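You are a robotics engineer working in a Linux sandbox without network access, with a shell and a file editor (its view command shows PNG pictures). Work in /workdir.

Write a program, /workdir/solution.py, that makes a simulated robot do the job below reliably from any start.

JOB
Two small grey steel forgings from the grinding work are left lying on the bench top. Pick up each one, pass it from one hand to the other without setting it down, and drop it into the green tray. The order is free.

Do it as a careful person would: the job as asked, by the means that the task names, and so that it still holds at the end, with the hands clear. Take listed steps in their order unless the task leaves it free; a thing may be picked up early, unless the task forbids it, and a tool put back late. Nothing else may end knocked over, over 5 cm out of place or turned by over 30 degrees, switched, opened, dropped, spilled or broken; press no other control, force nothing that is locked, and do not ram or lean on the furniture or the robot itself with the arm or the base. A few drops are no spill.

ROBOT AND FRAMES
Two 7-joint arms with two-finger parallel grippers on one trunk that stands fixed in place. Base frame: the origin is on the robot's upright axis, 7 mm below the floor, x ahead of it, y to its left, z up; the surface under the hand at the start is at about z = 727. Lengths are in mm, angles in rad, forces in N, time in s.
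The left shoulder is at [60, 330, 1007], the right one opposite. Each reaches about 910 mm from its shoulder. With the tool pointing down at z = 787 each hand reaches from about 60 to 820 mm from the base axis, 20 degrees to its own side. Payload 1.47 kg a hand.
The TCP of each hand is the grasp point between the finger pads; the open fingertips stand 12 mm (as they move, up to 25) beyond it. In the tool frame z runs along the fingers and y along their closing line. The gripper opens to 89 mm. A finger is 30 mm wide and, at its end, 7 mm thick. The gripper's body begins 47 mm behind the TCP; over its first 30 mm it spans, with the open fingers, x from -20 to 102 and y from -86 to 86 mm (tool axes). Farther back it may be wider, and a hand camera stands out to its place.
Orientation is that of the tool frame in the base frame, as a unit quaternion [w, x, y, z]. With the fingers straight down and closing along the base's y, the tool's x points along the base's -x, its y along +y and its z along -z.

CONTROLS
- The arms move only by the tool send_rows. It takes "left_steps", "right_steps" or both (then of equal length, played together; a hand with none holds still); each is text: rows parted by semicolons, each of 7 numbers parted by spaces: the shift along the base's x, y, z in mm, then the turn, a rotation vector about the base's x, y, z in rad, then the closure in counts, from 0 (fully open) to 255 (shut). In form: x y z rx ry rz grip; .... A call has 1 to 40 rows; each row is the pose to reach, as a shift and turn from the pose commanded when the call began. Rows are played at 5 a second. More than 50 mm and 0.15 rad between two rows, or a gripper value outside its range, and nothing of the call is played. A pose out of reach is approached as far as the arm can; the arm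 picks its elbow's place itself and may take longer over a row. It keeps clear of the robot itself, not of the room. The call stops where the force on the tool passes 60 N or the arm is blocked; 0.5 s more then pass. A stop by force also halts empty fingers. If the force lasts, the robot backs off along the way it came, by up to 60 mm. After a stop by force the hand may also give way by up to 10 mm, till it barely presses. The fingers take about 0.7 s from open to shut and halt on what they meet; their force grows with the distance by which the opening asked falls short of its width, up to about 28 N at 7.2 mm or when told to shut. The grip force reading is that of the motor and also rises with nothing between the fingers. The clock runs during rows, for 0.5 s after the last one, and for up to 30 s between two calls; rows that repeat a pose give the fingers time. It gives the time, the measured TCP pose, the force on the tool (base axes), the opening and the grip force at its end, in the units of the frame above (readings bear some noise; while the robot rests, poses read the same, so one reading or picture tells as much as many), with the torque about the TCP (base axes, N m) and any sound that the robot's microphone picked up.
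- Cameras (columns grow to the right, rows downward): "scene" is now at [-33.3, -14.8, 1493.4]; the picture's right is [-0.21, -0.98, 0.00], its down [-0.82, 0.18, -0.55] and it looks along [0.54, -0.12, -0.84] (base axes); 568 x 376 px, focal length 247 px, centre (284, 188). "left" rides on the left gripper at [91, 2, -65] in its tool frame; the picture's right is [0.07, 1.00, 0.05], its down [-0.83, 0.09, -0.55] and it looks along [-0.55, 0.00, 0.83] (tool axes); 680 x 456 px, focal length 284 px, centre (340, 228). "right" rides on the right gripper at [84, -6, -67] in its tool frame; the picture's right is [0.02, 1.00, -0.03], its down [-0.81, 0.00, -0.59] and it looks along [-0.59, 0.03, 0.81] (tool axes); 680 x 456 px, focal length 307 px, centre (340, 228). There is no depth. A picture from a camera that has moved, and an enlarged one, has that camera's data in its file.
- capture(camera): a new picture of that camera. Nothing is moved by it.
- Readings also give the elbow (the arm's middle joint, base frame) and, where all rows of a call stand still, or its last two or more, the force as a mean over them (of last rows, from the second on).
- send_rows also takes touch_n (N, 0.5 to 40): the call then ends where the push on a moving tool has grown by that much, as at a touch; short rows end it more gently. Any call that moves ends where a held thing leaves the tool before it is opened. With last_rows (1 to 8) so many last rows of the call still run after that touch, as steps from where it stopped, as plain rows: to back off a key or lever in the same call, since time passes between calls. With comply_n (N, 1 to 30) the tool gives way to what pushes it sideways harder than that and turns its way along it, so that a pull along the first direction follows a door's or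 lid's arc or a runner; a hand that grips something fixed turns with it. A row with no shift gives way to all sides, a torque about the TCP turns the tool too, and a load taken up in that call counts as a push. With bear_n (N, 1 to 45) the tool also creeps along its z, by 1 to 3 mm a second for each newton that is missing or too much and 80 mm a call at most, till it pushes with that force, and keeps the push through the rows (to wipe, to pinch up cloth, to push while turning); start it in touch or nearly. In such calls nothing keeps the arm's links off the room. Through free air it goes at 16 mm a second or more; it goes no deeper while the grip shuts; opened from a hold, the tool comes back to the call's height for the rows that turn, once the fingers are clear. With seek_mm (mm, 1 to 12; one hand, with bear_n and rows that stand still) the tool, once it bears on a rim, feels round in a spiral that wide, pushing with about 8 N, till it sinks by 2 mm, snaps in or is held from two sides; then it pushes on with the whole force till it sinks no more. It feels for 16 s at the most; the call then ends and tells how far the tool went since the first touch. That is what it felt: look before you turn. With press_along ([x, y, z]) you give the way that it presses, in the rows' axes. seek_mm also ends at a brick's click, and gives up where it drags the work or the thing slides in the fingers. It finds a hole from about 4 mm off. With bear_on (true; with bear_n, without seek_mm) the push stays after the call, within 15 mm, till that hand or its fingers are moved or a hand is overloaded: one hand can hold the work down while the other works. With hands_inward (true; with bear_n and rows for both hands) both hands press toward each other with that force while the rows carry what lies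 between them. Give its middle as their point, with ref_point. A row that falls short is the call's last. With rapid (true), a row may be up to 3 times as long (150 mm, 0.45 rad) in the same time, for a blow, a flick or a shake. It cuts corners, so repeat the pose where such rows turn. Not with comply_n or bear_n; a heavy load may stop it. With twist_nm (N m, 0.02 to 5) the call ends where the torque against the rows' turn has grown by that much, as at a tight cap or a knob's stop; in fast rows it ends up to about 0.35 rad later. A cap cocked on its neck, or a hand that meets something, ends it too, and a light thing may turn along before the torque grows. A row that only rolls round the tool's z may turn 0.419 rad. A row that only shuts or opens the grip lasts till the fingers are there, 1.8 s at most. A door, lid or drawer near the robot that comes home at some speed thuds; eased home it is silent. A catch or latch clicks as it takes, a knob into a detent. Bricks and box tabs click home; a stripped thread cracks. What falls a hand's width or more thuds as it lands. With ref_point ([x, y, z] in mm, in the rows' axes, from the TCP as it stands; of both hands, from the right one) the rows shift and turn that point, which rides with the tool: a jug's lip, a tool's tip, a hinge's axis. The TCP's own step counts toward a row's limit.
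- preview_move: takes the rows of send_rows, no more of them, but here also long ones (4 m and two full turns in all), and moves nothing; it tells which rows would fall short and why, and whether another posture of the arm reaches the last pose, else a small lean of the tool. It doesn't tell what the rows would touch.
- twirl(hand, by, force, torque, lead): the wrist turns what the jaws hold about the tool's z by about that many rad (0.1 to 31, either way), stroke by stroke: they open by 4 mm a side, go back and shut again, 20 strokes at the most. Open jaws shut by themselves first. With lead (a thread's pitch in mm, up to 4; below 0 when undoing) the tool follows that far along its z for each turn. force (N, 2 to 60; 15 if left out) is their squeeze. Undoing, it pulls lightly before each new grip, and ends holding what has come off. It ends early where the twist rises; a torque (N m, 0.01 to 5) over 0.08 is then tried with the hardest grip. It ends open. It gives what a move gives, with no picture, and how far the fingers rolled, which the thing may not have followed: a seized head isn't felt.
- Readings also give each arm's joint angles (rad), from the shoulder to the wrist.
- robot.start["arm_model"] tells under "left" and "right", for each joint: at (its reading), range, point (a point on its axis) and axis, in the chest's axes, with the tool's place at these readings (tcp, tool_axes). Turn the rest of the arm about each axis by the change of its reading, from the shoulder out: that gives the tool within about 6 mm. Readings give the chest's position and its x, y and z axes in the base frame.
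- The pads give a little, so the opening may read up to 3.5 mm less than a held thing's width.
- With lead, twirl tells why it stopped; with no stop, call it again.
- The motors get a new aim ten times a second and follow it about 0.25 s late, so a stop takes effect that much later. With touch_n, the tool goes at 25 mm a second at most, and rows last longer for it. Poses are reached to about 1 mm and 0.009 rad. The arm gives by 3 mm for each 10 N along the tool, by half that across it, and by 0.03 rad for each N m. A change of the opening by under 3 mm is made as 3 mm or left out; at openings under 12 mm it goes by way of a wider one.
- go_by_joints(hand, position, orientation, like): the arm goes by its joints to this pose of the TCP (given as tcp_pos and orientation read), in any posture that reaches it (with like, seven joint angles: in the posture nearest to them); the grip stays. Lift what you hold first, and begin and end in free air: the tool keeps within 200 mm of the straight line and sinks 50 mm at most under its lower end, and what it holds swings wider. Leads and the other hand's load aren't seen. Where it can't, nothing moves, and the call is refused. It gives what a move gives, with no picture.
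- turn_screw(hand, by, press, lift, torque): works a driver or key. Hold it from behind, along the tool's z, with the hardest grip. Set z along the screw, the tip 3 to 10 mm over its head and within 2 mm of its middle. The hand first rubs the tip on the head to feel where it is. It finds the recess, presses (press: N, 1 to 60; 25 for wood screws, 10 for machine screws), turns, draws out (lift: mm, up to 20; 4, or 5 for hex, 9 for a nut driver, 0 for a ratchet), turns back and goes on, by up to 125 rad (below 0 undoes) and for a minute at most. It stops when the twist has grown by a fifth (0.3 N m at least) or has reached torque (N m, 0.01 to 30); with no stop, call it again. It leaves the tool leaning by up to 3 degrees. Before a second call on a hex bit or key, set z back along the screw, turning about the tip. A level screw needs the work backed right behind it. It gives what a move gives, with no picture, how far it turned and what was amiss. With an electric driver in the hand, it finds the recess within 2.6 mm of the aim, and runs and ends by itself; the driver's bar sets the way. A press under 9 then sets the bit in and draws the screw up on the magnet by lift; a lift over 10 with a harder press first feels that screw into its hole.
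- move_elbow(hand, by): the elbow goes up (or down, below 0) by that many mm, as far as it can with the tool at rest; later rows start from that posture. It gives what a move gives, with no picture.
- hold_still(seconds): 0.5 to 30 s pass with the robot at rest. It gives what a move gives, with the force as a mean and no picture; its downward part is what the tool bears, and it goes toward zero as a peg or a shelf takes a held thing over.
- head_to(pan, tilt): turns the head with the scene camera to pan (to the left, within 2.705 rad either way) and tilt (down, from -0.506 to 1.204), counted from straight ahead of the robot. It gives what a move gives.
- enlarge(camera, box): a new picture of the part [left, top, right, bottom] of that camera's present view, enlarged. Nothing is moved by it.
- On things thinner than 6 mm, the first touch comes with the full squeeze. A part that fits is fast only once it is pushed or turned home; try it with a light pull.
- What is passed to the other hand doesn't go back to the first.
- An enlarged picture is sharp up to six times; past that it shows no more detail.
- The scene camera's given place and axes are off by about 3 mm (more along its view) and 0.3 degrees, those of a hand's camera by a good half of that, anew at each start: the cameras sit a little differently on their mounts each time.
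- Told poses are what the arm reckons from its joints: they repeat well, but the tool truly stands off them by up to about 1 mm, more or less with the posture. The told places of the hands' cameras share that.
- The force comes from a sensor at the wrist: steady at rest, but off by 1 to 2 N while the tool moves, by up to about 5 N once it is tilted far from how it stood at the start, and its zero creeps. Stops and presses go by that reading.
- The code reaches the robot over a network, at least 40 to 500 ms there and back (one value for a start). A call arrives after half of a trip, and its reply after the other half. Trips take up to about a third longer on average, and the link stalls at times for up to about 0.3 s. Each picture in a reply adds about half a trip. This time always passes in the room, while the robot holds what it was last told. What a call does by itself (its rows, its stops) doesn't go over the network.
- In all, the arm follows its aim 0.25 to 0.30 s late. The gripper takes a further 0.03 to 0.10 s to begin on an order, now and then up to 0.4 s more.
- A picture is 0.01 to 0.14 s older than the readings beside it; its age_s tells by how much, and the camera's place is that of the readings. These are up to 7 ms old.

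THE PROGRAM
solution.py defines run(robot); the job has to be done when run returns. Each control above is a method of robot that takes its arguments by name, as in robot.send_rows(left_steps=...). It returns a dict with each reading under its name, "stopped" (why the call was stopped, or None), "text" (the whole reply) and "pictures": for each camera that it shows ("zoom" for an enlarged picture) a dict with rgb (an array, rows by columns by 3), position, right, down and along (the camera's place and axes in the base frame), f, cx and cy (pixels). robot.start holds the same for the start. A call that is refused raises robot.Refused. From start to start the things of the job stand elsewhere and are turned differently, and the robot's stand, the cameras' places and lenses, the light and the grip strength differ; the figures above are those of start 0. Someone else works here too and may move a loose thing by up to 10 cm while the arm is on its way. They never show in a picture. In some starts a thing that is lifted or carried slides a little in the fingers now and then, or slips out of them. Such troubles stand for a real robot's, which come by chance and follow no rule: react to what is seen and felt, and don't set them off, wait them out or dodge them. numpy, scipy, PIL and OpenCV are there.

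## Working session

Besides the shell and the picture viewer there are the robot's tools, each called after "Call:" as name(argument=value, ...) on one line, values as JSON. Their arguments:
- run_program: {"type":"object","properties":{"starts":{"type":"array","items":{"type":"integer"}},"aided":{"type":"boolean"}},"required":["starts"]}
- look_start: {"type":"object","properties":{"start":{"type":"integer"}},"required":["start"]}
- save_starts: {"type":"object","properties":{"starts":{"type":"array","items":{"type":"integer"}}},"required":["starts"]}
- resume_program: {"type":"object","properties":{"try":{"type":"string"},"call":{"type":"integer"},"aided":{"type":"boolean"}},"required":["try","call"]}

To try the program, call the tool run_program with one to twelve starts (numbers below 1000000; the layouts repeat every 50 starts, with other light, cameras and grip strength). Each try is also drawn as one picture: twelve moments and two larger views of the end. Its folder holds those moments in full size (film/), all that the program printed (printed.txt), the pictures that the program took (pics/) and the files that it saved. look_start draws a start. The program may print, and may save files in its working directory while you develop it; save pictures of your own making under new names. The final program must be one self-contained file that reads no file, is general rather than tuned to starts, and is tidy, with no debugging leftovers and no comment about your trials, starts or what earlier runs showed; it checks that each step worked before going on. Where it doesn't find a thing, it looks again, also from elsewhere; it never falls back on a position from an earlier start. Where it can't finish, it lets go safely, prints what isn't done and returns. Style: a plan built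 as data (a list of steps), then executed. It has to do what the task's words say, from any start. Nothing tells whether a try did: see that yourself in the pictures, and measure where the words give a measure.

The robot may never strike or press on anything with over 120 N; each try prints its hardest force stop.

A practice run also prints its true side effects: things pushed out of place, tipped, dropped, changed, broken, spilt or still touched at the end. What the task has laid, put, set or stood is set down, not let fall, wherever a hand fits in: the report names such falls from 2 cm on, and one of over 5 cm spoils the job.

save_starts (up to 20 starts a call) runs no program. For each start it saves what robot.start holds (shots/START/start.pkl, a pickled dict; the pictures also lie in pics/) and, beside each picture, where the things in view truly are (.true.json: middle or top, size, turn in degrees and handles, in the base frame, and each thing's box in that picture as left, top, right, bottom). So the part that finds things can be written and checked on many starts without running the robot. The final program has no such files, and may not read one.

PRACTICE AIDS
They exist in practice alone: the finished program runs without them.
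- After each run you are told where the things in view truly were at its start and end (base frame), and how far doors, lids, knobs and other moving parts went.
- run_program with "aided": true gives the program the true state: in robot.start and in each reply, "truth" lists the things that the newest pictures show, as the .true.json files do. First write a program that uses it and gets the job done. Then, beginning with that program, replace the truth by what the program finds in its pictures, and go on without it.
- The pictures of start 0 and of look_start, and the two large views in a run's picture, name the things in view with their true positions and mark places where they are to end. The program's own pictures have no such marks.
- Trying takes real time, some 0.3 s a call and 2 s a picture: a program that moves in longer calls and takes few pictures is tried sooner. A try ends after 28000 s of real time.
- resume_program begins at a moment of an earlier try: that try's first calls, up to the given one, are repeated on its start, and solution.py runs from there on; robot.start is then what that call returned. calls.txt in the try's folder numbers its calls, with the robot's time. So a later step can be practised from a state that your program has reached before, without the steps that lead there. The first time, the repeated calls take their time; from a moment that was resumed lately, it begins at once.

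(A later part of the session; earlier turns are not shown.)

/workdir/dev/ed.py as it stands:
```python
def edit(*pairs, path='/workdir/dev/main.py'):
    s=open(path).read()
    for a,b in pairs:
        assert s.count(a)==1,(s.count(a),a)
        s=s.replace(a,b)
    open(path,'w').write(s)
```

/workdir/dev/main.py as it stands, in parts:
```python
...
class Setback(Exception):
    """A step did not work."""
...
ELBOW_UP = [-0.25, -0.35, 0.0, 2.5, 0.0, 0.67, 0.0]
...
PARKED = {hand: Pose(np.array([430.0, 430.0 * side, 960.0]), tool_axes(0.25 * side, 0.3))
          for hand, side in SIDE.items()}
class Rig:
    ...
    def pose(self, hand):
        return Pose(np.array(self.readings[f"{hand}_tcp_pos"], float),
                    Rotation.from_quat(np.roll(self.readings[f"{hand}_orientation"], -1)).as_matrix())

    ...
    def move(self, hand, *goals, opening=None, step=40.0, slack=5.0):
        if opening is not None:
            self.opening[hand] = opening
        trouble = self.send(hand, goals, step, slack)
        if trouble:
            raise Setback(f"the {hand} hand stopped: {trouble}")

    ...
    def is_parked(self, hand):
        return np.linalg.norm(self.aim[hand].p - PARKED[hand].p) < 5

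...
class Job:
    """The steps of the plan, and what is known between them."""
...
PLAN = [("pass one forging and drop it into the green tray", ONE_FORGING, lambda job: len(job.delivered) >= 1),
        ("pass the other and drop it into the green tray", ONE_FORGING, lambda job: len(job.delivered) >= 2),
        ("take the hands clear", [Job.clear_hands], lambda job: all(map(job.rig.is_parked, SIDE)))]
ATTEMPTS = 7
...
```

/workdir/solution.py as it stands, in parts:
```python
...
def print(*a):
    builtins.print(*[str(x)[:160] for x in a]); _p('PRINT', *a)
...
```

Call:
run_program(starts=[169,170,171,172,173,174,175,176,177,178,179,150])

```text
start 169: the program ran to its end; ended at 220 s after 78 calls; force stops 0; side effects: none; picture: runs/020_start169/film.png
truly, at the start (base frame, mm): rocker forging middle [777.0, 181.0, 721.0], turned -38.0 degrees; green tray for ground parts middle [556.0, -220.0, 727.0], turned 161.0 degrees; rocker forging middle [758.0, 93.0, 721.0], turned 13.0 degrees; flat file middle [466.0, 283.0, 721.0], turned -124.0 degrees; taped finger guard middle [541.0, 320.0, 721.0], turned -42.0 degrees; left work glove middle [625.0, 269.0, 720.0]; blackened wad of tape middle [681.0, 136.0, 721.0], turned -36.0 degrees; blue tray for rough parts middle [573.0, 17.0, 727.0], turned -115.0 degrees; spanner middle [677.0, 406.0, 717.0], turned 7.0 degrees; mobile phone middle [779.0, 301.0, 742.0], turned -103.0 degrees; orange tape roll middle [782.0, 325.0, 725.0], turned -85.0 degrees; taped finger guard middle [697.0, -72.0, 721.0], turned 25.0 degrees; blackened wad of tape middle [725.0, -110.0, 722.0], turned -85.0 degrees
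truly, at the end (base frame, mm): rocker forging middle [601.0, -238.0, 725.0], turned 87.0 degrees; green tray for ground parts middle [556.0, -220.0, 727.0], turned 161.0 degrees; rocker forging middle [528.0, -208.0, 725.0], turned 88.0 degrees; flat file middle [466.0, 283.0, 721.0], turned -124.0 degrees; taped finger guard middle [541.0, 320.0, 721.0], turned -42.0 degrees; left work glove middle [625.0, 269.0, 720.0]; spanner middle [677.0, 406.0, 717.0], turned 7.0 degrees; left bench drawer middle [348.0, 552.0, 603.0], slid to 0.0 (shut 0.0, open 280.0); folded lime sack middle [712.0, 563.0, 717.0], its own corners [[565.0, 623.0, 714.0], [564.0, 622.0, 716.0], [567.0, 622.0, 718.0], [568.0, 624.0, 720.0]], 26% lying open; mobile phone middle [779.0, 301.0, 742.0], turned -103.0 degrees; orange tape roll middle [782.0, 325.0, 725.0], turned -85.0 degrees; phone side key middle [781.0, 262.0, 742.0], slid to -0.0 (shut 0.0, open 1.0)
truly, parts that move: left bench drawer slides from 0 (shut) to 280 (open) mm: 0 at the start, 0 to 0 on the way, 0 at the end; phone side key slides from 0 (shut) to 1 (open) mm: -0 at the start, -0 to -0 on the way, -0 at the end; right bench drawer slides from 0 (shut) to 280 (open) mm: 0 at the start, 0 to 0 on the way, 0 at the end
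Done: pass one forging and drop it into the green tray
Done: pass the other and drop it into the green tray
Done: take the hands clear

start 170: the program ran to its end; ended at 218 s after 78 calls; force stops 0; side effects: none; picture: runs/020_start170/film.png
truly, at the start (base frame, mm): rocker forging middle [819.0, 163.0, 721.0], turned -49.0 degrees; green tray for ground parts middle [441.0, -85.0, 728.0], turned 97.0 degrees; rocker forging middle [786.0, 69.0, 721.0], turned 15.0 degrees; flat file middle [529.0, 166.0, 722.0], turned -111.0 degrees; taped finger guard middle [510.0, 350.0, 722.0], turned 13.0 degrees; blue tray for rough parts middle [589.0, -55.0, 728.0], turned -82.0 degrees; left work glove middle [647.0, 241.0, 720.0]; taped finger guard middle [718.0, -106.0, 722.0], turned 17.0 degrees; taped finger guard middle [720.0, -45.0, 722.0], turned 117.0 degrees; spanner middle [660.0, 394.0, 718.0], turned 10.0 degrees; blackened wad of tape middle [760.0, -134.0, 723.0], turned -84.0 degrees; blackened wad of tape middle [700.0, 54.0, 722.0], turned -107.0 degrees; right bench drawer middle [420.0, -12.0, 604.0], slid to 0.0 (shut 0.0, open 280.0)
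truly, at the end (base frame, mm): rocker forging middle [451.0, -116.0, 725.0], turned 88.0 degrees; green tray for ground parts middle [441.0, -85.0, 728.0], turned 97.0 degrees; rocker forging middle [442.0, -45.0, 725.0], turned 89.0 degrees; taped finger guard middle [510.0, 350.0, 722.0], turned 13.0 degrees; flat file middle [529.0, 166.0, 722.0], turned -111.0 degrees; spanner middle [660.0, 394.0, 718.0], turned 10.0 degrees; left bench drawer middle [361.0, 515.0, 604.0], slid to 0.0 (shut 0.0, open 280.0); left work glove middle [647.0, 241.0, 720.0]; folded lime sack middle [725.0, 538.0, 718.0], its own corners [[575.0, 593.0, 715.0], [575.0, 592.0, 716.0], [577.0, 592.0, 719.0], [578.0, 593.0, 721.0]], 26% lying open
truly, parts that move: right bench drawer slides from 0 (shut) to 280 (open) mm: 0 at the start, 0 to 0 on the way, 0 at the end; left bench drawer slides from 0 (shut) to 280 (open) mm: 0 at the start, 0 to 0 on the way, 0 at the end; phone side key slides from 0 (shut) to 1 (open) mm: -0 at the start, -0 to -0 on the way, -0 at the end
Done: pass one forging and drop it into the green tray
Done: pass the other and drop it into the green tray
Done: take the hands clear

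start 171: the program ran to its end; ended at 200 s after 74 calls; force stops 0; side effects: none; picture: runs/020_start171/film.png
truly, at the start (base frame, mm): rocker forging middle [783.0, 31.0, 720.0], turned -48.0 degrees; green tray for ground parts middle [323.0, -176.0, 727.0], turned 163.0 degrees; rocker forging middle [752.0, -66.0, 720.0], turned 4.0 degrees; flat file middle [496.0, 121.0, 720.0], turned -88.0 degrees; taped finger guard middle [559.0, 215.0, 721.0], turned -8.0 degrees; blue tray for rough parts middle [529.0, -155.0, 727.0], turned -103.0 degrees; left work glove middle [647.0, 129.0, 719.0]; spanner middle [672.0, 268.0, 717.0], turned -14.0 degrees; taped finger guard middle [667.0, -219.0, 721.0], turned 16.0 degrees; taped finger guard middle [665.0, -151.0, 721.0], turned 74.0 degrees; blackened wad of tape middle [676.0, -30.0, 721.0], turned -61.0 degrees; blackened wad of tape middle [689.0, -261.0, 722.0], turned -94.0 degrees
truly, at the end (base frame, mm): rocker forging middle [285.0, -158.0, 724.0], turned 114.0 degrees; green tray for ground parts middle [323.0, -176.0, 727.0], turned 163.0 degrees; rocker forging middle [356.0, -195.0, 724.0], turned -97.0 degrees; taped finger guard middle [559.0, 215.0, 721.0], turned -8.0 degrees; flat file middle [496.0, 121.0, 720.0], turned -88.0 degrees; left bench drawer middle [417.0, 452.0, 603.0], slid to 0.0 (shut 0.0, open 280.0); blue tray for rough parts middle [529.0, -155.0, 727.0], turned -103.0 degrees; spanner middle [672.0, 268.0, 717.0], turned -14.0 degrees; right work glove middle [724.0, -352.0, 719.0]; blackened wad of tape middle [689.0, -261.0, 722.0], turned -94.0 degrees; taped finger guard middle [667.0, -219.0, 721.0], turned 16.0 degrees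; folded lime sack middle [779.0, 406.0, 717.0], its own corners [[642.0, 488.0, 714.0], [642.0, 487.0, 715.0], [644.0, 487.0, 718.0], [645.0, 488.0, 720.0]], 26% lying open; taped finger guard middle [665.0, -151.0, 721.0], turned 74.0 degrees; left work glove middle [647.0, 129.0, 719.0]; taped finger guard middle [757.0, -244.0, 721.0], turned -36.0 degrees
truly, parts that move: left bench drawer slides from 0 (shut) to 280 (open) mm: 0 at the start, 0 to 0 on the way, 0 at the end; phone side key slides from 0 (shut) to 1 (open) mm: -0 at the start, -0 to -0 on the way, -0 at the end; right bench drawer slides from 0 (shut) to 280 (open) mm: 0 at the start, 0 to 0 on the way, 0 at the end
Done: pass one forging and drop it into the green tray
Done: pass the other and drop it into the green tray
Done: take the hands clear

start 172: the program ran to its end; ended at 208 s after 78 calls; force stops 0; side effects: none; picture: runs/020_start172/film.png
truly, at the start (base frame, mm): rocker forging middle [757.0, 125.0, 730.0], turned -31.0 degrees; green tray for ground parts middle [369.0, -231.0, 736.0], turned -67.0 degrees; rocker forging middle [713.0, 34.0, 730.0], turned 9.0 degrees; left work glove middle [593.0, 219.0, 729.0]; taped finger guard middle [459.0, 307.0, 730.0], turned -3.0 degrees; flat file middle [415.0, 197.0, 730.0], turned -76.0 degrees; spanner middle [553.0, 383.0, 726.0], turned -1.0 degrees; blackened wad of tape middle [636.0, 89.0, 730.0], turned -116.0 degrees; mobile phone middle [750.0, 241.0, 751.0], turned -107.0 degrees; blue tray for rough parts middle [488.0, -74.0, 736.0], turned -73.0 degrees; orange tape roll middle [755.0, 265.0, 734.0], turned -90.0 degrees; blackened wad of tape middle [666.0, -165.0, 731.0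], turned -90.0 degrees; taped finger guard middle [652.0, -118.0, 730.0], turned 30.0 degrees; right work glove middle [709.0, -253.0, 729.0]; taped finger guard middle [614.0, -55.0, 730.0], turned 68.0 degrees; brown tape roll middle [814.0, 344.0, 746.0], turned -93.0 degrees
truly, at the end (base frame, mm): rocker forging middle [383.0, -248.0, 734.0], turned 113.0 degrees; green tray for ground parts middle [369.0, -231.0, 736.0], turned -67.0 degrees; rocker forging middle [348.0, -179.0, 734.0], turned 115.0 degrees; taped finger guard middle [459.0, 307.0, 730.0], turned -3.0 degrees; spanner middle [553.0, 383.0, 726.0], turned -1.0 degrees; flat file middle [415.0, 197.0, 730.0], turned -76.0 degrees; left work glove middle [593.0, 219.0, 729.0]; folded lime sack middle [702.0, 507.0, 726.0], its own corners [[559.0, 577.0, 723.0], [559.0, 576.0, 725.0], [561.0, 576.0, 727.0], [562.0, 578.0, 729.0]], 26% lying open; left bench drawer middle [338.0, 522.0, 612.0], slid to 0.0 (shut 0.0, open 280.0); right work glove middle [709.0, -253.0, 729.0]; blackened wad of tape middle [666.0, -165.0, 731.0], turned -90.0 degrees; mobile phone middle [750.0, 241.0, 751.0], turned -107.0 degrees; orange tape roll middle [755.0, 265.0, 734.0], turned -90.0 degrees; blue tray for rough parts middle [488.0, -74.0, 736.0], turned -73.0 degrees; phone side key middle [749.0, 201.0, 751.0], slid to -0.0 (shut 0.0, open 1.0); red stop button on the bench box middle [517.0, 831.0, 783.0], slid to -0.0 (shut 0.0, open 4.0)
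truly, parts that move: left bench drawer slides from 0 (shut) to 280 (open) mm: 0 at the start, 0 to 0 on the way, 0 at the end; red stop button on the bench box slides from 0 (shut) to 4 (open) mm: -0 at the start, -0 to -0 on the way, -0 at the end; phone side key slides from 0 (shut) to 1 (open) mm: -0 at the start, -0 to -0 on the way, -0 at the end; right bench drawer slides from 0 (shut) to 280 (open) mm: 0 at the start, 0 to 0 on the way, 0 at the end
Done: pass one forging and drop it into the green tray
Done: pass the other and drop it into the green tray
Done: take the hands clear

start 173: the program ran to its end; ended at 200 s after 78 calls; force stops 0; side effects: none; picture: runs/020_start173/film.png
truly, at the start (base frame, mm): rocker forging middle [798.0, 122.0, 731.0], turned -34.0 degrees; green tray for ground parts middle [362.0, -99.0, 737.0], turned 103.0 degrees; rocker forging middle [748.0, 25.0, 731.0], turned 9.0 degrees; blue tray for rough parts middle [520.0, -67.0, 737.0], turned -83.0 degrees; flat file middle [454.0, 209.0, 731.0], turned -104.0 degrees; taped finger guard middle [532.0, 266.0, 732.0], turned -26.0 degrees; taped finger guard middle [693.0, -73.0, 732.0], turned 59.0 degrees; blackened wad of tape middle [697.0, -174.0, 732.0], turned -91.0 degrees; blackened wad of tape middle [640.0, 77.0, 731.0], turned -81.0 degrees; left work glove middle [631.0, 212.0, 730.0]; taped finger guard middle [736.0, -133.0, 732.0], turned -29.0 degrees; right bench drawer middle [375.0, -10.0, 614.0], slid to 0.0 (shut 0.0, open 280.0); right work glove middle [738.0, -262.0, 730.0]; taped finger guard middle [775.0, -77.0, 732.0], turned -99.0 degrees
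truly, at the end (base frame, mm): rocker forging middle [377.0, -137.0, 735.0], turned 96.0 degrees; green tray for ground parts middle [362.0, -99.0, 737.0], turned 103.0 degrees; rocker forging middle [362.0, -66.0, 735.0], turned 83.0 degrees; flat file middle [454.0, 209.0, 731.0], turned -104.0 degrees; taped finger guard middle [532.0, 266.0, 732.0], turned -26.0 degrees; spanner middle [652.0, 365.0, 727.0], turned -3.0 degrees; left bench drawer middle [380.0, 520.0, 614.0], slid to 0.0 (shut 0.0, open 280.0); left work glove middle [631.0, 212.0, 730.0]; folded lime sack middle [744.0, 498.0, 727.0], its own corners [[602.0, 571.0, 724.0], [602.0, 570.0, 726.0], [604.0, 569.0, 728.0], [606.0, 571.0, 731.0]], 26% lying open; right work glove middle [738.0, -262.0, 730.0]; blackened wad of tape middle [697.0, -174.0, 732.0], turned -91.0 degrees; blue tray for rough parts middle [520.0, -67.0, 737.0], turned -83.0 degrees
truly, parts that move: right bench drawer slides from 0 (shut) to 280 (open) mm: 0 at the start, 0 to 0 on the way, 0 at the end; left bench drawer slides from 0 (shut) to 280 (open) mm: 0 at the start, 0 to 0 on the way, 0 at the end; phone side key slides from 0 (shut) to 1 (open) mm: -0 at the start, -0 to -0 on the way, -0 at the end
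Done: pass one forging and drop it into the green tray
Done: pass the other and drop it into the green tray
Done: take the hands clear

start 174: the program ran to its end; ended at 201 s after 78 calls; force stops 0; side effects: none; picture: runs/020_start174/film.png
truly, at the start (base frame, mm): rocker forging middle [805.0, 8.0, 726.0], turned -52.0 degrees; green tray for ground parts middle [335.0, -105.0, 732.0], turned -163.0 degrees; rocker forging middle [770.0, -85.0, 726.0], turned 3.0 degrees; blue tray for rough parts middle [563.0, -151.0, 732.0], turned -95.0 degrees; flat file middle [487.0, 109.0, 726.0], turned -81.0 degrees; taped finger guard middle [667.0, -235.0, 726.0], turned -8.0 degrees; taped finger guard middle [658.0, -173.0, 726.0], turned 78.0 degrees; blackened wad of tape middle [704.0, -279.0, 727.0], turned -95.0 degrees; taped finger guard middle [596.0, 218.0, 726.0], turned -25.0 degrees; blackened wad of tape middle [693.0, -71.0, 726.0], turned -136.0 degrees; taped finger guard middle [779.0, -222.0, 726.0], turned -51.0 degrees; right work glove middle [737.0, -371.0, 724.0]; left work glove middle [669.0, 111.0, 724.0]; spanner middle [679.0, 262.0, 722.0], turned -8.0 degrees; right bench drawer middle [396.0, -90.0, 608.0], slid to 0.0 (shut 0.0, open 280.0)
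truly, at the end (base frame, mm): rocker forging middle [297.0, -110.0, 730.0], turned 102.0 degrees; green tray for ground parts middle [335.0, -104.0, 732.0], turned -163.0 degrees; rocker forging middle [365.0, -94.0, 730.0], turned -96.0 degrees; left bench drawer middle [445.0, 438.0, 608.0], slid to 0.0 (shut 0.0, open 280.0); taped finger guard middle [596.0, 218.0, 726.0], turned -25.0 degrees; flat file middle [487.0, 109.0, 726.0], turned -81.0 degrees; spanner middle [679.0, 262.0, 722.0], turned -8.0 degrees; taped finger guard middle [667.0, -235.0, 726.0], turned -8.0 degrees; blue tray for rough parts middle [563.0, -151.0, 732.0], turned -95.0 degrees; blackened wad of tape middle [704.0, -279.0, 727.0], turned -95.0 degrees; right work glove middle [737.0, -371.0, 724.0]; taped finger guard middle [658.0, -173.0, 726.0], turned 78.0 degrees; folded lime sack middle [806.0, 386.0, 722.0], its own corners [[670.0, 471.0, 719.0], [670.0, 470.0, 720.0], [672.0, 469.0, 723.0], [673.0, 471.0, 725.0]], 26% lying open
truly, parts that move: right bench drawer slides from 0 (shut) to 280 (open) mm: 0 at the start, 0 to 0 on the way, 0 at the end; left bench drawer slides from 0 (shut) to 280 (open) mm: 0 at the start, 0 to 0 on the way, 0 at the end; red stop button on the bench box slides from 0 (shut) to 4 (open) mm: -0 at the start, -0 to -0 on the way, -0 at the end; green start button on the bench box slides from 0 (shut) to 4 (open) mm: -0 at the start, -0 to -0 on the way, -0 at the end; phone side key slides from 0 (shut) to 1 (open) mm: -0 at the start, -0 to -0 on the way, -0 at the end
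Done: pass one forging and drop it into the green tray
Done: pass the other and drop it into the green tray
Done: take the hands clear

start 175: the program ran to its end; ended at 203 s after 78 calls; force stops 0; side effects: none; picture: runs/020_start175/film.png
truly, at the start (base frame, mm): rocker forging middle [789.0, 94.0, 718.0], turned -54.0 degrees; green tray for ground parts middle [323.0, -148.0, 724.0], turned 145.0 degrees; rocker forging middle [748.0, -15.0, 718.0], turned 9.0 degrees; blue tray for rough parts middle [527.0, -101.0, 724.0], turned -91.0 degrees; flat file middle [486.0, 188.0, 718.0], turned -64.0 degrees; taped finger guard middle [551.0, 252.0, 718.0], turned 23.0 degrees; taped finger guard middle [659.0, -103.0, 718.0], turned 115.0 degrees; taped finger guard middle [676.0, -175.0, 718.0], turned 20.0 degrees; left work glove middle [629.0, 170.0, 717.0]; blackened wad of tape middle [701.0, -215.0, 719.0], turned -90.0 degrees; spanner middle [631.0, 329.0, 714.0], turned -1.0 degrees; blackened wad of tape middle [669.0, 17.0, 718.0], turned -99.0 degrees; right bench drawer middle [376.0, -55.0, 601.0], slid to 0.0 (shut 0.0, open 280.0); taped finger guard middle [747.0, -134.0, 718.0], turned -118.0 degrees
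truly, at the end (base frame, mm): rocker forging middle [288.0, -115.0, 722.0], turned 113.0 degrees; green tray for ground parts middle [323.0, -148.0, 724.0], turned 145.0 degrees; rocker forging middle [354.0, -166.0, 722.0], turned -93.0 degrees; flat file middle [486.0, 188.0, 718.0], turned -64.0 degrees; taped finger guard middle [551.0, 252.0, 718.0], turned 23.0 degrees; spanner middle [631.0, 329.0, 714.0], turned -1.0 degrees; left bench drawer middle [375.0, 475.0, 601.0], slid to 0.0 (shut 0.0, open 280.0); folded lime sack middle [739.0, 457.0, 714.0], its own corners [[596.0, 529.0, 711.0], [596.0, 527.0, 713.0], [598.0, 527.0, 715.0], [599.0, 529.0, 718.0]], 26% lying open; left work glove middle [629.0, 170.0, 717.0]; right work glove middle [743.0, -303.0, 717.0]; red stop button on the bench box middle [555.0, 782.0, 771.0], slid to -0.0 (shut 0.0, open 4.0); blue tray for rough parts middle [527.0, -101.0, 724.0], turned -91.0 degrees; blackened wad of tape middle [701.0, -215.0, 719.0], turned -90.0 degrees; taped finger guard middle [676.0, -175.0, 718.0], turned 20.0 degrees
truly, parts that move: right bench drawer slides from 0 (shut) to 280 (open) mm: 0 at the start, 0 to 0 on the way, 0 at the end; left bench drawer slides from 0 (shut) to 280 (open) mm: 0 at the start, 0 to 0 on the way, 0 at the end; red stop button on the bench box slides from 0 (shut) to 4 (open) mm: -0 at the start, -0 to -0 on the way, -0 at the end; phone side key slides from 0 (shut) to 1 (open) mm: -0 at the start, -0 to -0 on the way, -0 at the end
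Done: pass one forging and drop it into the green tray
Done: pass the other and drop it into the green tray
Done: take the hands clear

start 176: the program ran to its end; ended at 207 s after 78 calls; force stops 0; side effects: none; picture: runs/020_start176/film.png
truly, at the start (base frame, mm): rocker forging middle [772.0, 157.0, 737.0], turned -54.0 degrees; green tray for ground parts middle [385.0, -83.0, 743.0], turned 86.0 degrees; rocker forging middle [730.0, 53.0, 737.0], turned 10.0 degrees; flat file middle [474.0, 253.0, 737.0], turned -90.0 degrees; taped finger guard middle [526.0, 337.0, 737.0], turned -10.0 degrees; left work glove middle [606.0, 236.0, 735.0]; spanner middle [602.0, 383.0, 733.0], turned -5.0 degrees; blackened wad of tape middle [638.0, 88.0, 737.0], turned -50.0 degrees; blue tray for rough parts middle [532.0, -37.0, 743.0], turned -88.0 degrees; mobile phone middle [762.0, 261.0, 757.0], turned -106.0 degrees; orange tape roll middle [767.0, 284.0, 741.0], turned -88.0 degrees; taped finger guard middle [645.0, -124.0, 737.0], turned 47.0 degrees; taped finger guard middle [622.0, -46.0, 737.0], turned 92.0 degrees; blackened wad of tape middle [687.0, -147.0, 738.0], turned -88.0 degrees; folded lime sack middle [709.0, 525.0, 733.0], its own corners [[564.0, 593.0, 730.0], [564.0, 592.0, 731.0], [566.0, 592.0, 734.0], [567.0, 593.0, 736.0]], 26% lying open; brown tape roll middle [829.0, 358.0, 753.0], turned -88.0 degrees
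truly, at the end (base frame, mm): rocker forging middle [384.0, -130.0, 741.0], turned 93.0 degrees; green tray for ground parts middle [385.0, -83.0, 743.0], turned 86.0 degrees; rocker forging middle [398.0, -45.0, 741.0], turned 87.0 degrees; flat file middle [474.0, 253.0, 737.0], turned -90.0 degrees; taped finger guard middle [526.0, 337.0, 737.0], turned -10.0 degrees; spanner middle [602.0, 383.0, 733.0], turned -5.0 degrees; left work glove middle [606.0, 236.0, 735.0]; left bench drawer middle [344.0, 533.0, 619.0], slid to 0.0 (shut 0.0, open 280.0); folded lime sack middle [709.0, 525.0, 733.0], its own corners [[564.0, 593.0, 730.0], [564.0, 592.0, 731.0], [566.0, 592.0, 734.0], [567.0, 593.0, 736.0]], 26% lying open; mobile phone middle [762.0, 261.0, 757.0], turned -106.0 degrees; right work glove middle [732.0, -234.0, 735.0]; orange tape roll middle [767.0, 284.0, 741.0], turned -88.0 degrees; taped finger guard middle [645.0, -124.0, 737.0], turned 47.0 degrees; phone side key middle [762.0, 221.0, 758.0], slid to -0.0 (shut 0.0, open 1.0); blackened wad of tape middle [687.0, -147.0, 738.0], turned -88.0 degrees
truly, parts that move: left bench drawer slides from 0 (shut) to 280 (open) mm: 0 at the start, 0 to 0 on the way, 0 at the end; phone side key slides from 0 (shut) to 1 (open) mm: -0 at the start, -0 to -0 on the way, -0 at the end; right bench drawer slides from 0 (shut) to 280 (open) mm: 0 at the start, 0 to 0 on the way, 0 at the end
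Done: pass one forging and drop it into the green tray
Done: pass the other and drop it into the green tray
Done: take the hands clear

start 177: the program ran to its end; ended at 204 s after 78 calls; force stops 0; side effects: none; picture: runs/020_start177/film.png
truly, at the start (base frame, mm): rocker forging middle [778.0, 38.0, 721.0], turned -42.0 degrees; green tray for ground parts middle [338.0, -119.0, 727.0], turned 150.0 degrees; rocker forging middle [734.0, -44.0, 721.0], turned 7.0 degrees; flat file middle [485.0, 132.0, 721.0], turned -70.0 degrees; blue tray for rough parts middle [530.0, -120.0, 727.0], turned -92.0 degrees; taped finger guard middle [518.0, 232.0, 721.0], turned 27.0 degrees; taped finger guard middle [629.0, -151.0, 721.0], turned 74.0 degrees; left work glove middle [622.0, 147.0, 719.0]; blackened wad of tape middle [579.0, 19.0, 721.0], turned -132.0 degrees; taped finger guard middle [654.0, -200.0, 721.0], turned 18.0 degrees; blackened wad of tape middle [678.0, -241.0, 722.0], turned -92.0 degrees; taped finger guard middle [686.0, -142.0, 721.0], turned -132.0 degrees; spanner middle [639.0, 301.0, 717.0], turned 3.0 degrees; right work glove middle [716.0, -331.0, 719.0]; right bench drawer middle [360.0, -69.0, 603.0], slid to 0.0 (shut 0.0, open 280.0); mobile phone middle [780.0, 161.0, 741.0], turned -110.0 degrees
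truly, at the end (base frame, mm): rocker forging middle [301.0, -96.0, 725.0], turned 97.0 degrees; green tray for ground parts middle [338.0, -119.0, 727.0], turned 150.0 degrees; rocker forging middle [370.0, -140.0, 725.0], turned -96.0 degrees; taped finger guard middle [518.0, 232.0, 721.0], turned 27.0 degrees; flat file middle [485.0, 132.0, 721.0], turned -70.0 degrees; spanner middle [639.0, 301.0, 717.0], turned 3.0 degrees; left bench drawer middle [381.0, 461.0, 603.0], slid to 0.0 (shut 0.0, open 280.0); right work glove middle [716.0, -331.0, 719.0]; folded lime sack middle [744.0, 429.0, 717.0], its own corners [[604.0, 506.0, 714.0], [604.0, 505.0, 715.0], [606.0, 504.0, 718.0], [608.0, 506.0, 720.0]], 26% lying open; taped finger guard middle [654.0, -200.0, 721.0], turned 18.0 degrees; blue tray for rough parts middle [530.0, -120.0, 727.0], turned -92.0 degrees; taped finger guard middle [629.0, -151.0, 721.0], turned 74.0 degrees; left work glove middle [622.0, 147.0, 719.0]
truly, parts that move: right bench drawer slides from 0 (shut) to 280 (open) mm: 0 at the start, 0 to 0 on the way, 0 at the end; left bench drawer slides from 0 (shut) to 280 (open) mm: 0 at the start, 0 to 0 on the way, 0 at the end; red stop button on the bench box slides from 0 (shut) to 4 (open) mm: -0 at the start, -0 to -0 on the way, -0 at the end; green start button on the bench box slides from 0 (shut) to 4 (open) mm: -0 at the start, -0 to -0 on the way, -0 at the end; phone side key slides from 0 (shut) to 1 (open) mm: -0 at the start, -0 to -0 on the way, -0 at the end
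Done: pass one forging and drop it into the green tray
Done: pass the other and drop it into the green tray
Done: take the hands clear

start 178: the program ran to its end; ended at 204 s after 78 calls; force stops 0; side effects: none; picture: runs/020_start178/film.png
truly, at the start (base frame, mm): rocker forging middle [789.0, 68.0, 734.0], turned -25.0 degrees; green tray for ground parts middle [327.0, 28.0, 740.0], turned -149.0 degrees; rocker forging middle [738.0, -35.0, 734.0], turned 4.0 degrees; blue tray for rough parts middle [530.0, -100.0, 740.0], turned -95.0 degrees; flat file middle [469.0, 168.0, 734.0], turned -72.0 degrees; taped finger guard middle [534.0, 287.0, 734.0], turned -14.0 degrees; taped finger guard middle [645.0, -104.0, 734.0], turned 116.0 degrees; taped finger guard middle [663.0, -173.0, 734.0], turned -10.0 degrees; left work glove middle [636.0, 162.0, 733.0]; blackened wad of tape middle [671.0, -228.0, 735.0], turned -95.0 degrees; blackened wad of tape middle [652.0, 26.0, 734.0], turned -113.0 degrees; taped finger guard middle [723.0, -145.0, 734.0], turned -128.0 degrees; spanner middle [671.0, 320.0, 730.0], turned -4.0 degrees; right bench drawer middle [363.0, -39.0, 616.0], slid to 0.0 (shut 0.0, open 280.0); right work glove middle [705.0, -320.0, 733.0]
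truly, at the end (base frame, mm): rocker forging middle [294.0, 0.0, 738.0], turned 84.0 degrees; green tray for ground parts middle [327.0, 28.0, 740.0], turned -149.0 degrees; rocker forging middle [351.0, 43.0, 738.0], turned -93.0 degrees; taped finger guard middle [534.0, 287.0, 734.0], turned -14.0 degrees; flat file middle [469.0, 168.0, 734.0], turned -72.0 degrees; left bench drawer middle [412.0, 489.0, 616.0], slid to 0.0 (shut 0.0, open 280.0); spanner middle [671.0, 320.0, 730.0], turned -4.0 degrees; right work glove middle [705.0, -320.0, 733.0]; blackened wad of tape middle [671.0, -228.0, 735.0], turned -95.0 degrees; folded lime sack middle [773.0, 437.0, 730.0], its own corners [[638.0, 521.0, 727.0], [637.0, 520.0, 729.0], [639.0, 520.0, 731.0], [641.0, 521.0, 733.0]], 26% lying open; left work glove middle [636.0, 162.0, 733.0]; blue tray for rough parts middle [530.0, -100.0, 740.0], turned -95.0 degrees; taped finger guard middle [663.0, -173.0, 734.0], turned -10.0 degrees
truly, parts that move: right bench drawer slides from 0 (shut) to 280 (open) mm: 0 at the start, 0 to 0 on the way, 0 at the end; left bench drawer slides from 0 (shut) to 280 (open) mm: 0 at the start, 0 to 0 on the way, 0 at the end; red stop button on the bench box slides from 0 (shut) to 4 (open) mm: -0 at the start, -0 to -0 on the way, -0 at the end; phone side key slides from 0 (shut) to 1 (open) mm: -0 at the start, -0 to -0 on the way, -0 at the end
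Done: pass one forging and drop it into the green tray
Done: pass the other and drop it into the green tray
Done: take the hands clear

start 179: the program ran to its end; ended at 202 s after 78 calls; force stops 0; side effects: none; picture: runs/020_start179/film.png
truly, at the start (base frame, mm): rocker forging middle [793.0, 83.0, 727.0], turned -43.0 degrees; green tray for ground parts middle [335.0, -253.0, 734.0], turned -168.0 degrees; rocker forging middle [758.0, -3.0, 727.0], turned 4.0 degrees; flat file middle [517.0, 199.0, 727.0], turned -65.0 degrees; taped finger guard middle [540.0, 328.0, 728.0], turned -58.0 degrees; left work glove middle [654.0, 191.0, 726.0]; blackened wad of tape middle [665.0, 27.0, 728.0], turned -59.0 degrees; blue tray for rough parts middle [516.0, -53.0, 734.0], turned -120.0 degrees; spanner middle [677.0, 345.0, 723.0], turned 1.0 degrees; mobile phone middle [812.0, 199.0, 748.0], turned -112.0 degrees; taped finger guard middle [648.0, -90.0, 728.0], turned 84.0 degrees; orange tape roll middle [819.0, 222.0, 732.0], turned -95.0 degrees; blackened wad of tape middle [694.0, -198.0, 729.0], turned -95.0 degrees; taped finger guard middle [729.0, -77.0, 728.0], turned -20.0 degrees; right bench drawer middle [384.0, -13.0, 610.0], slid to 0.0 (shut 0.0, open 280.0); right work glove middle [729.0, -290.0, 726.0]
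truly, at the end (base frame, mm): rocker forging middle [299.0, -268.0, 731.0], turned 124.0 degrees; green tray for ground parts middle [335.0, -253.0, 734.0], turned -168.0 degrees; rocker forging middle [372.0, -249.0, 731.0], turned -100.0 degrees; taped finger guard middle [540.0, 328.0, 728.0], turned -58.0 degrees; flat file middle [517.0, 199.0, 727.0], turned -65.0 degrees; spanner middle [677.0, 345.0, 723.0], turned 1.0 degrees; left bench drawer middle [426.0, 515.0, 610.0], slid to 0.0 (shut 0.0, open 280.0); right work glove middle [729.0, -290.0, 726.0]; left work glove middle [654.0, 191.0, 726.0]; blackened wad of tape middle [694.0, -198.0, 729.0], turned -95.0 degrees; folded lime sack middle [787.0, 468.0, 724.0], its own corners [[651.0, 551.0, 720.0], [650.0, 550.0, 722.0], [652.0, 549.0, 725.0], [654.0, 551.0, 727.0]], 26% lying open
truly, parts that move: right bench drawer slides from 0 (shut) to 280 (open) mm: 0 at the start, 0 to 0 on the way, 0 at the end; left bench drawer slides from 0 (shut) to 280 (open) mm: 0 at the start, 0 to 0 on the way, 0 at the end; phone side key slides from 0 (shut) to 1 (open) mm: -0 at the start, -0 to -0 on the way, -0 at the end
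Done: pass one forging and drop it into the green tray
Done: pass the other and drop it into the green tray
Done: take the hands clear

start 150: the program ran to its end; ended at 208 s after 78 calls; force stops 0; side effects: none; picture: runs/020_start150/film.png
truly, at the start (base frame, mm): rocker forging middle [794.0, 59.0, 734.0], turned -22.0 degrees; green tray for ground parts middle [365.0, -224.0, 741.0], turned -31.0 degrees; rocker forging middle [766.0, -30.0, 734.0], turned 7.0 degrees; flat file middle [522.0, 187.0, 734.0], turned -62.0 degrees; taped finger guard middle [571.0, 260.0, 735.0], turned -21.0 degrees; blue tray for rough parts middle [563.0, -110.0, 741.0], turned -91.0 degrees; left work glove middle [651.0, 159.0, 733.0]; blackened wad of tape middle [712.0, -228.0, 736.0], turned -91.0 degrees; taped finger guard middle [655.0, -135.0, 735.0], turned 97.0 degrees; right work glove middle [752.0, -317.0, 733.0]; blackened wad of tape middle [673.0, -6.0, 735.0], turned -100.0 degrees; taped finger guard middle [735.0, -163.0, 735.0], turned 53.0 degrees; spanner middle [690.0, 298.0, 731.0], turned -11.0 degrees; mobile phone middle [808.0, 175.0, 755.0], turned -109.0 degrees; taped finger guard middle [800.0, -155.0, 735.0], turned -16.0 degrees; orange tape roll middle [814.0, 199.0, 739.0], turned -91.0 degrees
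truly, at the end (base frame, mm): rocker forging middle [398.0, -248.0, 738.0], turned 96.0 degrees; green tray for ground parts middle [365.0, -224.0, 741.0], turned -31.0 degrees; rocker forging middle [326.0, -197.0, 738.0], turned -92.0 degrees; flat file middle [522.0, 187.0, 734.0], turned -62.0 degrees; taped finger guard middle [571.0, 260.0, 735.0], turned -21.0 degrees; left bench drawer middle [406.0, 470.0, 617.0], slid to 0.0 (shut 0.0, open 280.0); spanner middle [690.0, 298.0, 731.0], turned -11.0 degrees; folded lime sack middle [769.0, 442.0, 731.0], its own corners [[628.0, 517.0, 728.0], [628.0, 516.0, 729.0], [630.0, 516.0, 732.0], [631.0, 518.0, 734.0]], 26% lying open; right work glove middle [752.0, -317.0, 733.0]; blackened wad of tape middle [712.0, -228.0, 736.0], turned -91.0 degrees; blue tray for rough parts middle [563.0, -110.0, 741.0], turned -91.0 degrees; left work glove middle [651.0, 159.0, 733.0]; taped finger guard middle [655.0, -135.0, 735.0], turned 97.0 degrees
truly, parts that move: left bench drawer slides from 0 (shut) to 280 (open) mm: 0 at the start, 0 to 0 on the way, 0 at the end; green start button on the bench box slides from 0 (shut) to 4 (open) mm: -0 at the start, -0 to -0 on the way, -0 at the end; phone side key slides from 0 (shut) to 1 (open) mm: -0 at the start, -0 to -0 on the way, -0 at the end; right bench drawer slides from 0 (shut) to 280 (open) mm: 0 at the start, 0 to 0 on the way, 0 at the end
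Done: pass one forging and drop it into the green tray
Done: pass the other and drop it into the green tray
Done: take the hands clear
```

```bash
cd /workdir && python dev/brief.py runs/020_* | sed 's/\( ()\)\+/ ()../g' | cut -c1-200; grep -l heard runs/020_*/log.txt
```

```text
020_start150 
    (.77F .74F) (.83F .80F) (.80F .72F) r(.74F) R26 t0.27 dz0.9 w14.4/2N w11.2/1N w11.2/3N w11.2/0N T(.60f) 
    (.76F) (.78F) (.80F) r(.74F) L26 t0.33 dz-0.3 w14.7/1N w11.2/2N w11.2/3N w11.2/0N T(.77F .68F)
020_start169 
    (.76F .65F) (.78F .78F) (.77F .69F) r(.73F) L26 t0.15 dz-1.9 w14.0/0N w13.2/0N w12.7/3N w12.7/2N T(.73F) 
    (.64F) (.79F) (.76F .43F) r(.71F) L26 t0.13 dz0.2 w13.6/0N w12.7/1N w12.7/3N w12.7/2N T(.73F .72F)
020_start170 
    (.74F .63F) (.78F .77F) (.80F .67F) r(.76F) L26 t0.35 dz-4.8 w12.5/4N w11.2/13N w11.2/5N w10.9/0N T(.73F) 
    (.63F) (.80F) (.75F) r(.74F) L26 t0.40 dz-2.3 w15.1/1N w11.2/12N w11.2/4N w11.2/0N T(.74F .71F)
020_start171 
    (.73F .64F) (.73F .70F) (.73F .72F .43f) r(.72F) R26 t0.17 dz-0.8 w14.1/4N T(.69F) 
    (.64F) (.78F) (.75F) r(.74F) L26 t0.38 dz0.5 w16.3/1N w11.0/2N w11.0/5N w11.0/2N T(.73F .73F)
020_start172 
    (.76F .73F) (.80F .79F .43f) (.80F .64F) r(.69F) L26 t0.10 dz0.3 w12.1/4N w11.3/12N w11.3/4N w11.3/3N T(.74F) 
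    (.70F) (.79F) (.77F) r(.75F) L26 t0.10 dz-0.5 w12.5/4N w11.3/11N w11.3/3N w11.3/3N T(.73F .70F)
020_start173 
    (.74F .68F) (.79F .77F) (.81F .59F) r(.74F) L26 t0.25 dz-3.2 w12.9/3N w11.3/13N w11.3/3N w10.8/1N T(.74F) 
    (.69F) (.76F) (.77F) r(.72F) L26 t0.28 dz-1.7 w13.1/3N w11.3/9N w11.3/3N w11.3/3N T(.73F .73F)
020_start174 
    (.77F .64F) (.79F .79F .42f) (.79F .73F) r(.74F) R26 t0.23 dz-1.5 w14.9/1N w11.3/0N w11.3/3N w11.3/0N T(.74F) 
    (.65F) (.80F) (.77F) r(.77F) L26 t0.55 dz2.4 w17.5/1N w11.5/12N w11.5/4N w11.5/1N T(.72F .69F .44S)
020_start175 
    (.79F .66F) (.75F .73F) (.77F .70F .42f) r(.76F) R26 t0.25 dz0.2 w14.0/2N w11.2/12N w11.2/4N w11.2/1N T(.72F) 
    (.65F) (.78F) (.77F) r(.74F) L26 t0.33 dz-3.2 w13.6/2N w11.2/14N w11.2/1N w11.2/1N T(.75F .74F)
020_start176 
    (.73F .57F) (.72F .67F) (.77F) r(.69F) L26 t0.10 dz-0.9 w13.0/2N w11.5/10N w11.5/2N w11.5/2N T(.75F) 
    (.57F) (.76F) (.75F) r(.68F) L26 t0.15 dz0.2 w13.3/2N w11.5/10N w11.5/2N w11.5/1N T(.74F .74F .44F)
020_start177 
    (.77F .71F) (.77F .75F) (.79F .74F .43f) r(.69F) R26 t0.13 dz-0.2 w13.3/1N w11.1/11N w11.1/1N w11.1/1N T(.74F) 
    (.70F) (.78F) (.78F) r(.75F) L26 t0.33 dz0.0 w15.5/1N w11.5/13N w11.5/2N w11.1/2N T(.75F .72F)
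020_start178 
    (.75F .74F) (.79F .75F) (.76F .67F) r(.73F) R26 t0.17 dz-1.8 w13.7/2N w11.2/1N w11.2/1N w11.2/2N T(.62f) 
    (.74F) (.81F) (.81F) r(.77F) L26 t0.30 dz1.4 w14.0/1N w11.2/12N w11.2/3N w10.8/0N T(.73F .71F .42F)
020_start179 
    (.73F .67F) (.77F .77F) (.78F .74F) r(.71F) R26 t0.30 dz-3.0 w14.7/3N w11.1/14N w11.5/4N w11.1/3N T(.71F) 
    (.68F) (.77F) (.76F) r(.71F) L26 t0.33 dz1.6 w13.7/3N w11.1/15N w11.1/3N w11.1/1N T(.72F .62F)
```

View /workdir/runs/020_start171/film.png

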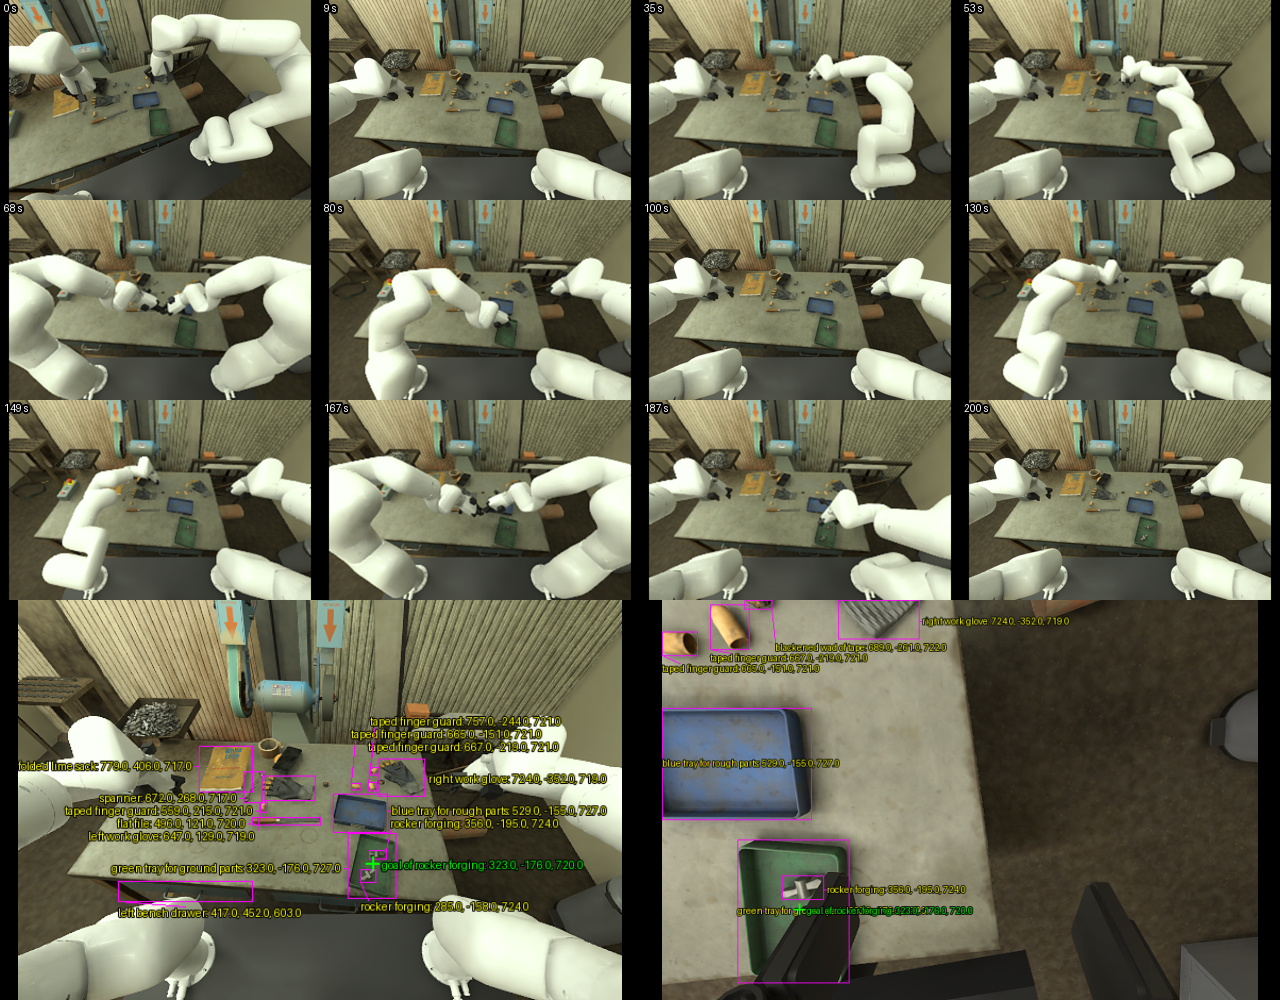

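```bash
cd /workdir/dev && cp main.py main_v3.py && python - <<'EOF'
from ed import edit
edit(('''        if not self.is_parked(hand):
            self.readings = self.robot.go_by_joints(
                hand=hand, position=PARKED[hand].p.tolist(), like=ELBOW_UP,
                orientation=np.roll(Rotation.from_matrix(PARKED[hand].R).as_quat(), 1).tolist())
            self.aim[hand] = self.pose(hand)
            if not self.is_parked(hand):
                raise Setback(f"the {hand} hand did not get out of the way")
            self.aim[hand] = PARKED[hand]
''','''        if self.is_parked(hand):
            return
        try:
            self.readings = self.robot.go_by_joints(
                hand=hand, position=PARKED[hand].p.tolist(), like=ELBOW_UP,
                orientation=np.roll(Rotation.from_matrix(PARKED[hand].R).as_quat(), 1).tolist())
        except self.robot.Refused:
            self.move(hand, PARKED[hand])
        self.aim[hand] = self.pose(hand)
        if not self.is_parked(hand):
            raise Setback(f"the {hand} hand did not get out of the way")
        self.aim[hand] = PARKED[hand]
'''),
('''        if np.linalg.norm(rig.aim["left"].p''','''        if self.grasp and np.linalg.norm(rig.aim["left"].p'''),
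('''def run(robot):
    job = Job(robot)
    for goal, steps, reached in PLAN:
        for _ in range(ATTEMPTS):
            try:
                for step in steps:
                    if not reached(job):
                        step(job)
            except (Setback, robot.Refused) as setback:
                print(f"Setback: {setback}")
                if isinstance(setback, NotFound):
                    break
        print(f"{'Done' if reached(job) else 'Not done, as far as can be seen'}: {goal}")
''','''def pursue(job, steps, reached):
    """Goes through the steps, anew after a setback, and tells whether their goal was reached."""
    for _ in range(ATTEMPTS):
        try:
            for step in steps:
                step(job)
                if reached(job):
                    return True
        except (Setback, job.robot.Refused) as setback:
            print(f"Setback: {setback}")
            if isinstance(setback, NotFound):
                break
    return False


def run(robot):
    job = Job(robot)
    for goal, steps, reached in PLAN:
        print(f"{'Done' if pursue(job, steps, reached) else 'Not done, as far as can be seen'}: {goal}")
'''))
EOF
cd .. && cp dev/main.py solution.py && awk 'length>120' solution.py; python - <<'EOF'
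import ast,re,collections
src=open('/workdir/solution.py').read(); t=ast.parse(src)
names=collections.Counter(re.findall(r'[A-Za-z_]\w*',src))
defs=[n.name for n in ast.walk(t) if isinstance(n,(ast.FunctionDef,ast.ClassDef))]+[n.id for n in ast.walk(t) if isinstance(n,ast.Name) and isinstance(n.ctx,ast.Store)]+[a.asname or a.name for n in ast.walk(t) if isinstance(n,(ast.Import,ast.ImportFrom)) for a in n.names]
print('used once:',[d for d in set(defs) if names[d]==1])
for f in ast.walk(t):
    if isinstance(f,ast.FunctionDef):
        st={n.id for n in ast.walk(f) if isinstance(n,ast.Name) and isinstance(n.ctx,ast.Store)}|{a.arg for a in f.args.args}
        ld={n.id for n in ast.walk(f) if isinstance(n,ast.Name) and isinstance(n.ctx,ast.Load)}
        if st-ld-{'_'}: print(f.name,st-ld-{'_'})
print(re.findall(r'truth|open\(|pickle|json|start \d|trial',src), len(src.split('\n')))
import sys; sys.path.insert(0,'/workdir'); import solution
EOF
```

```text
used once: ['run']
[] 793
```

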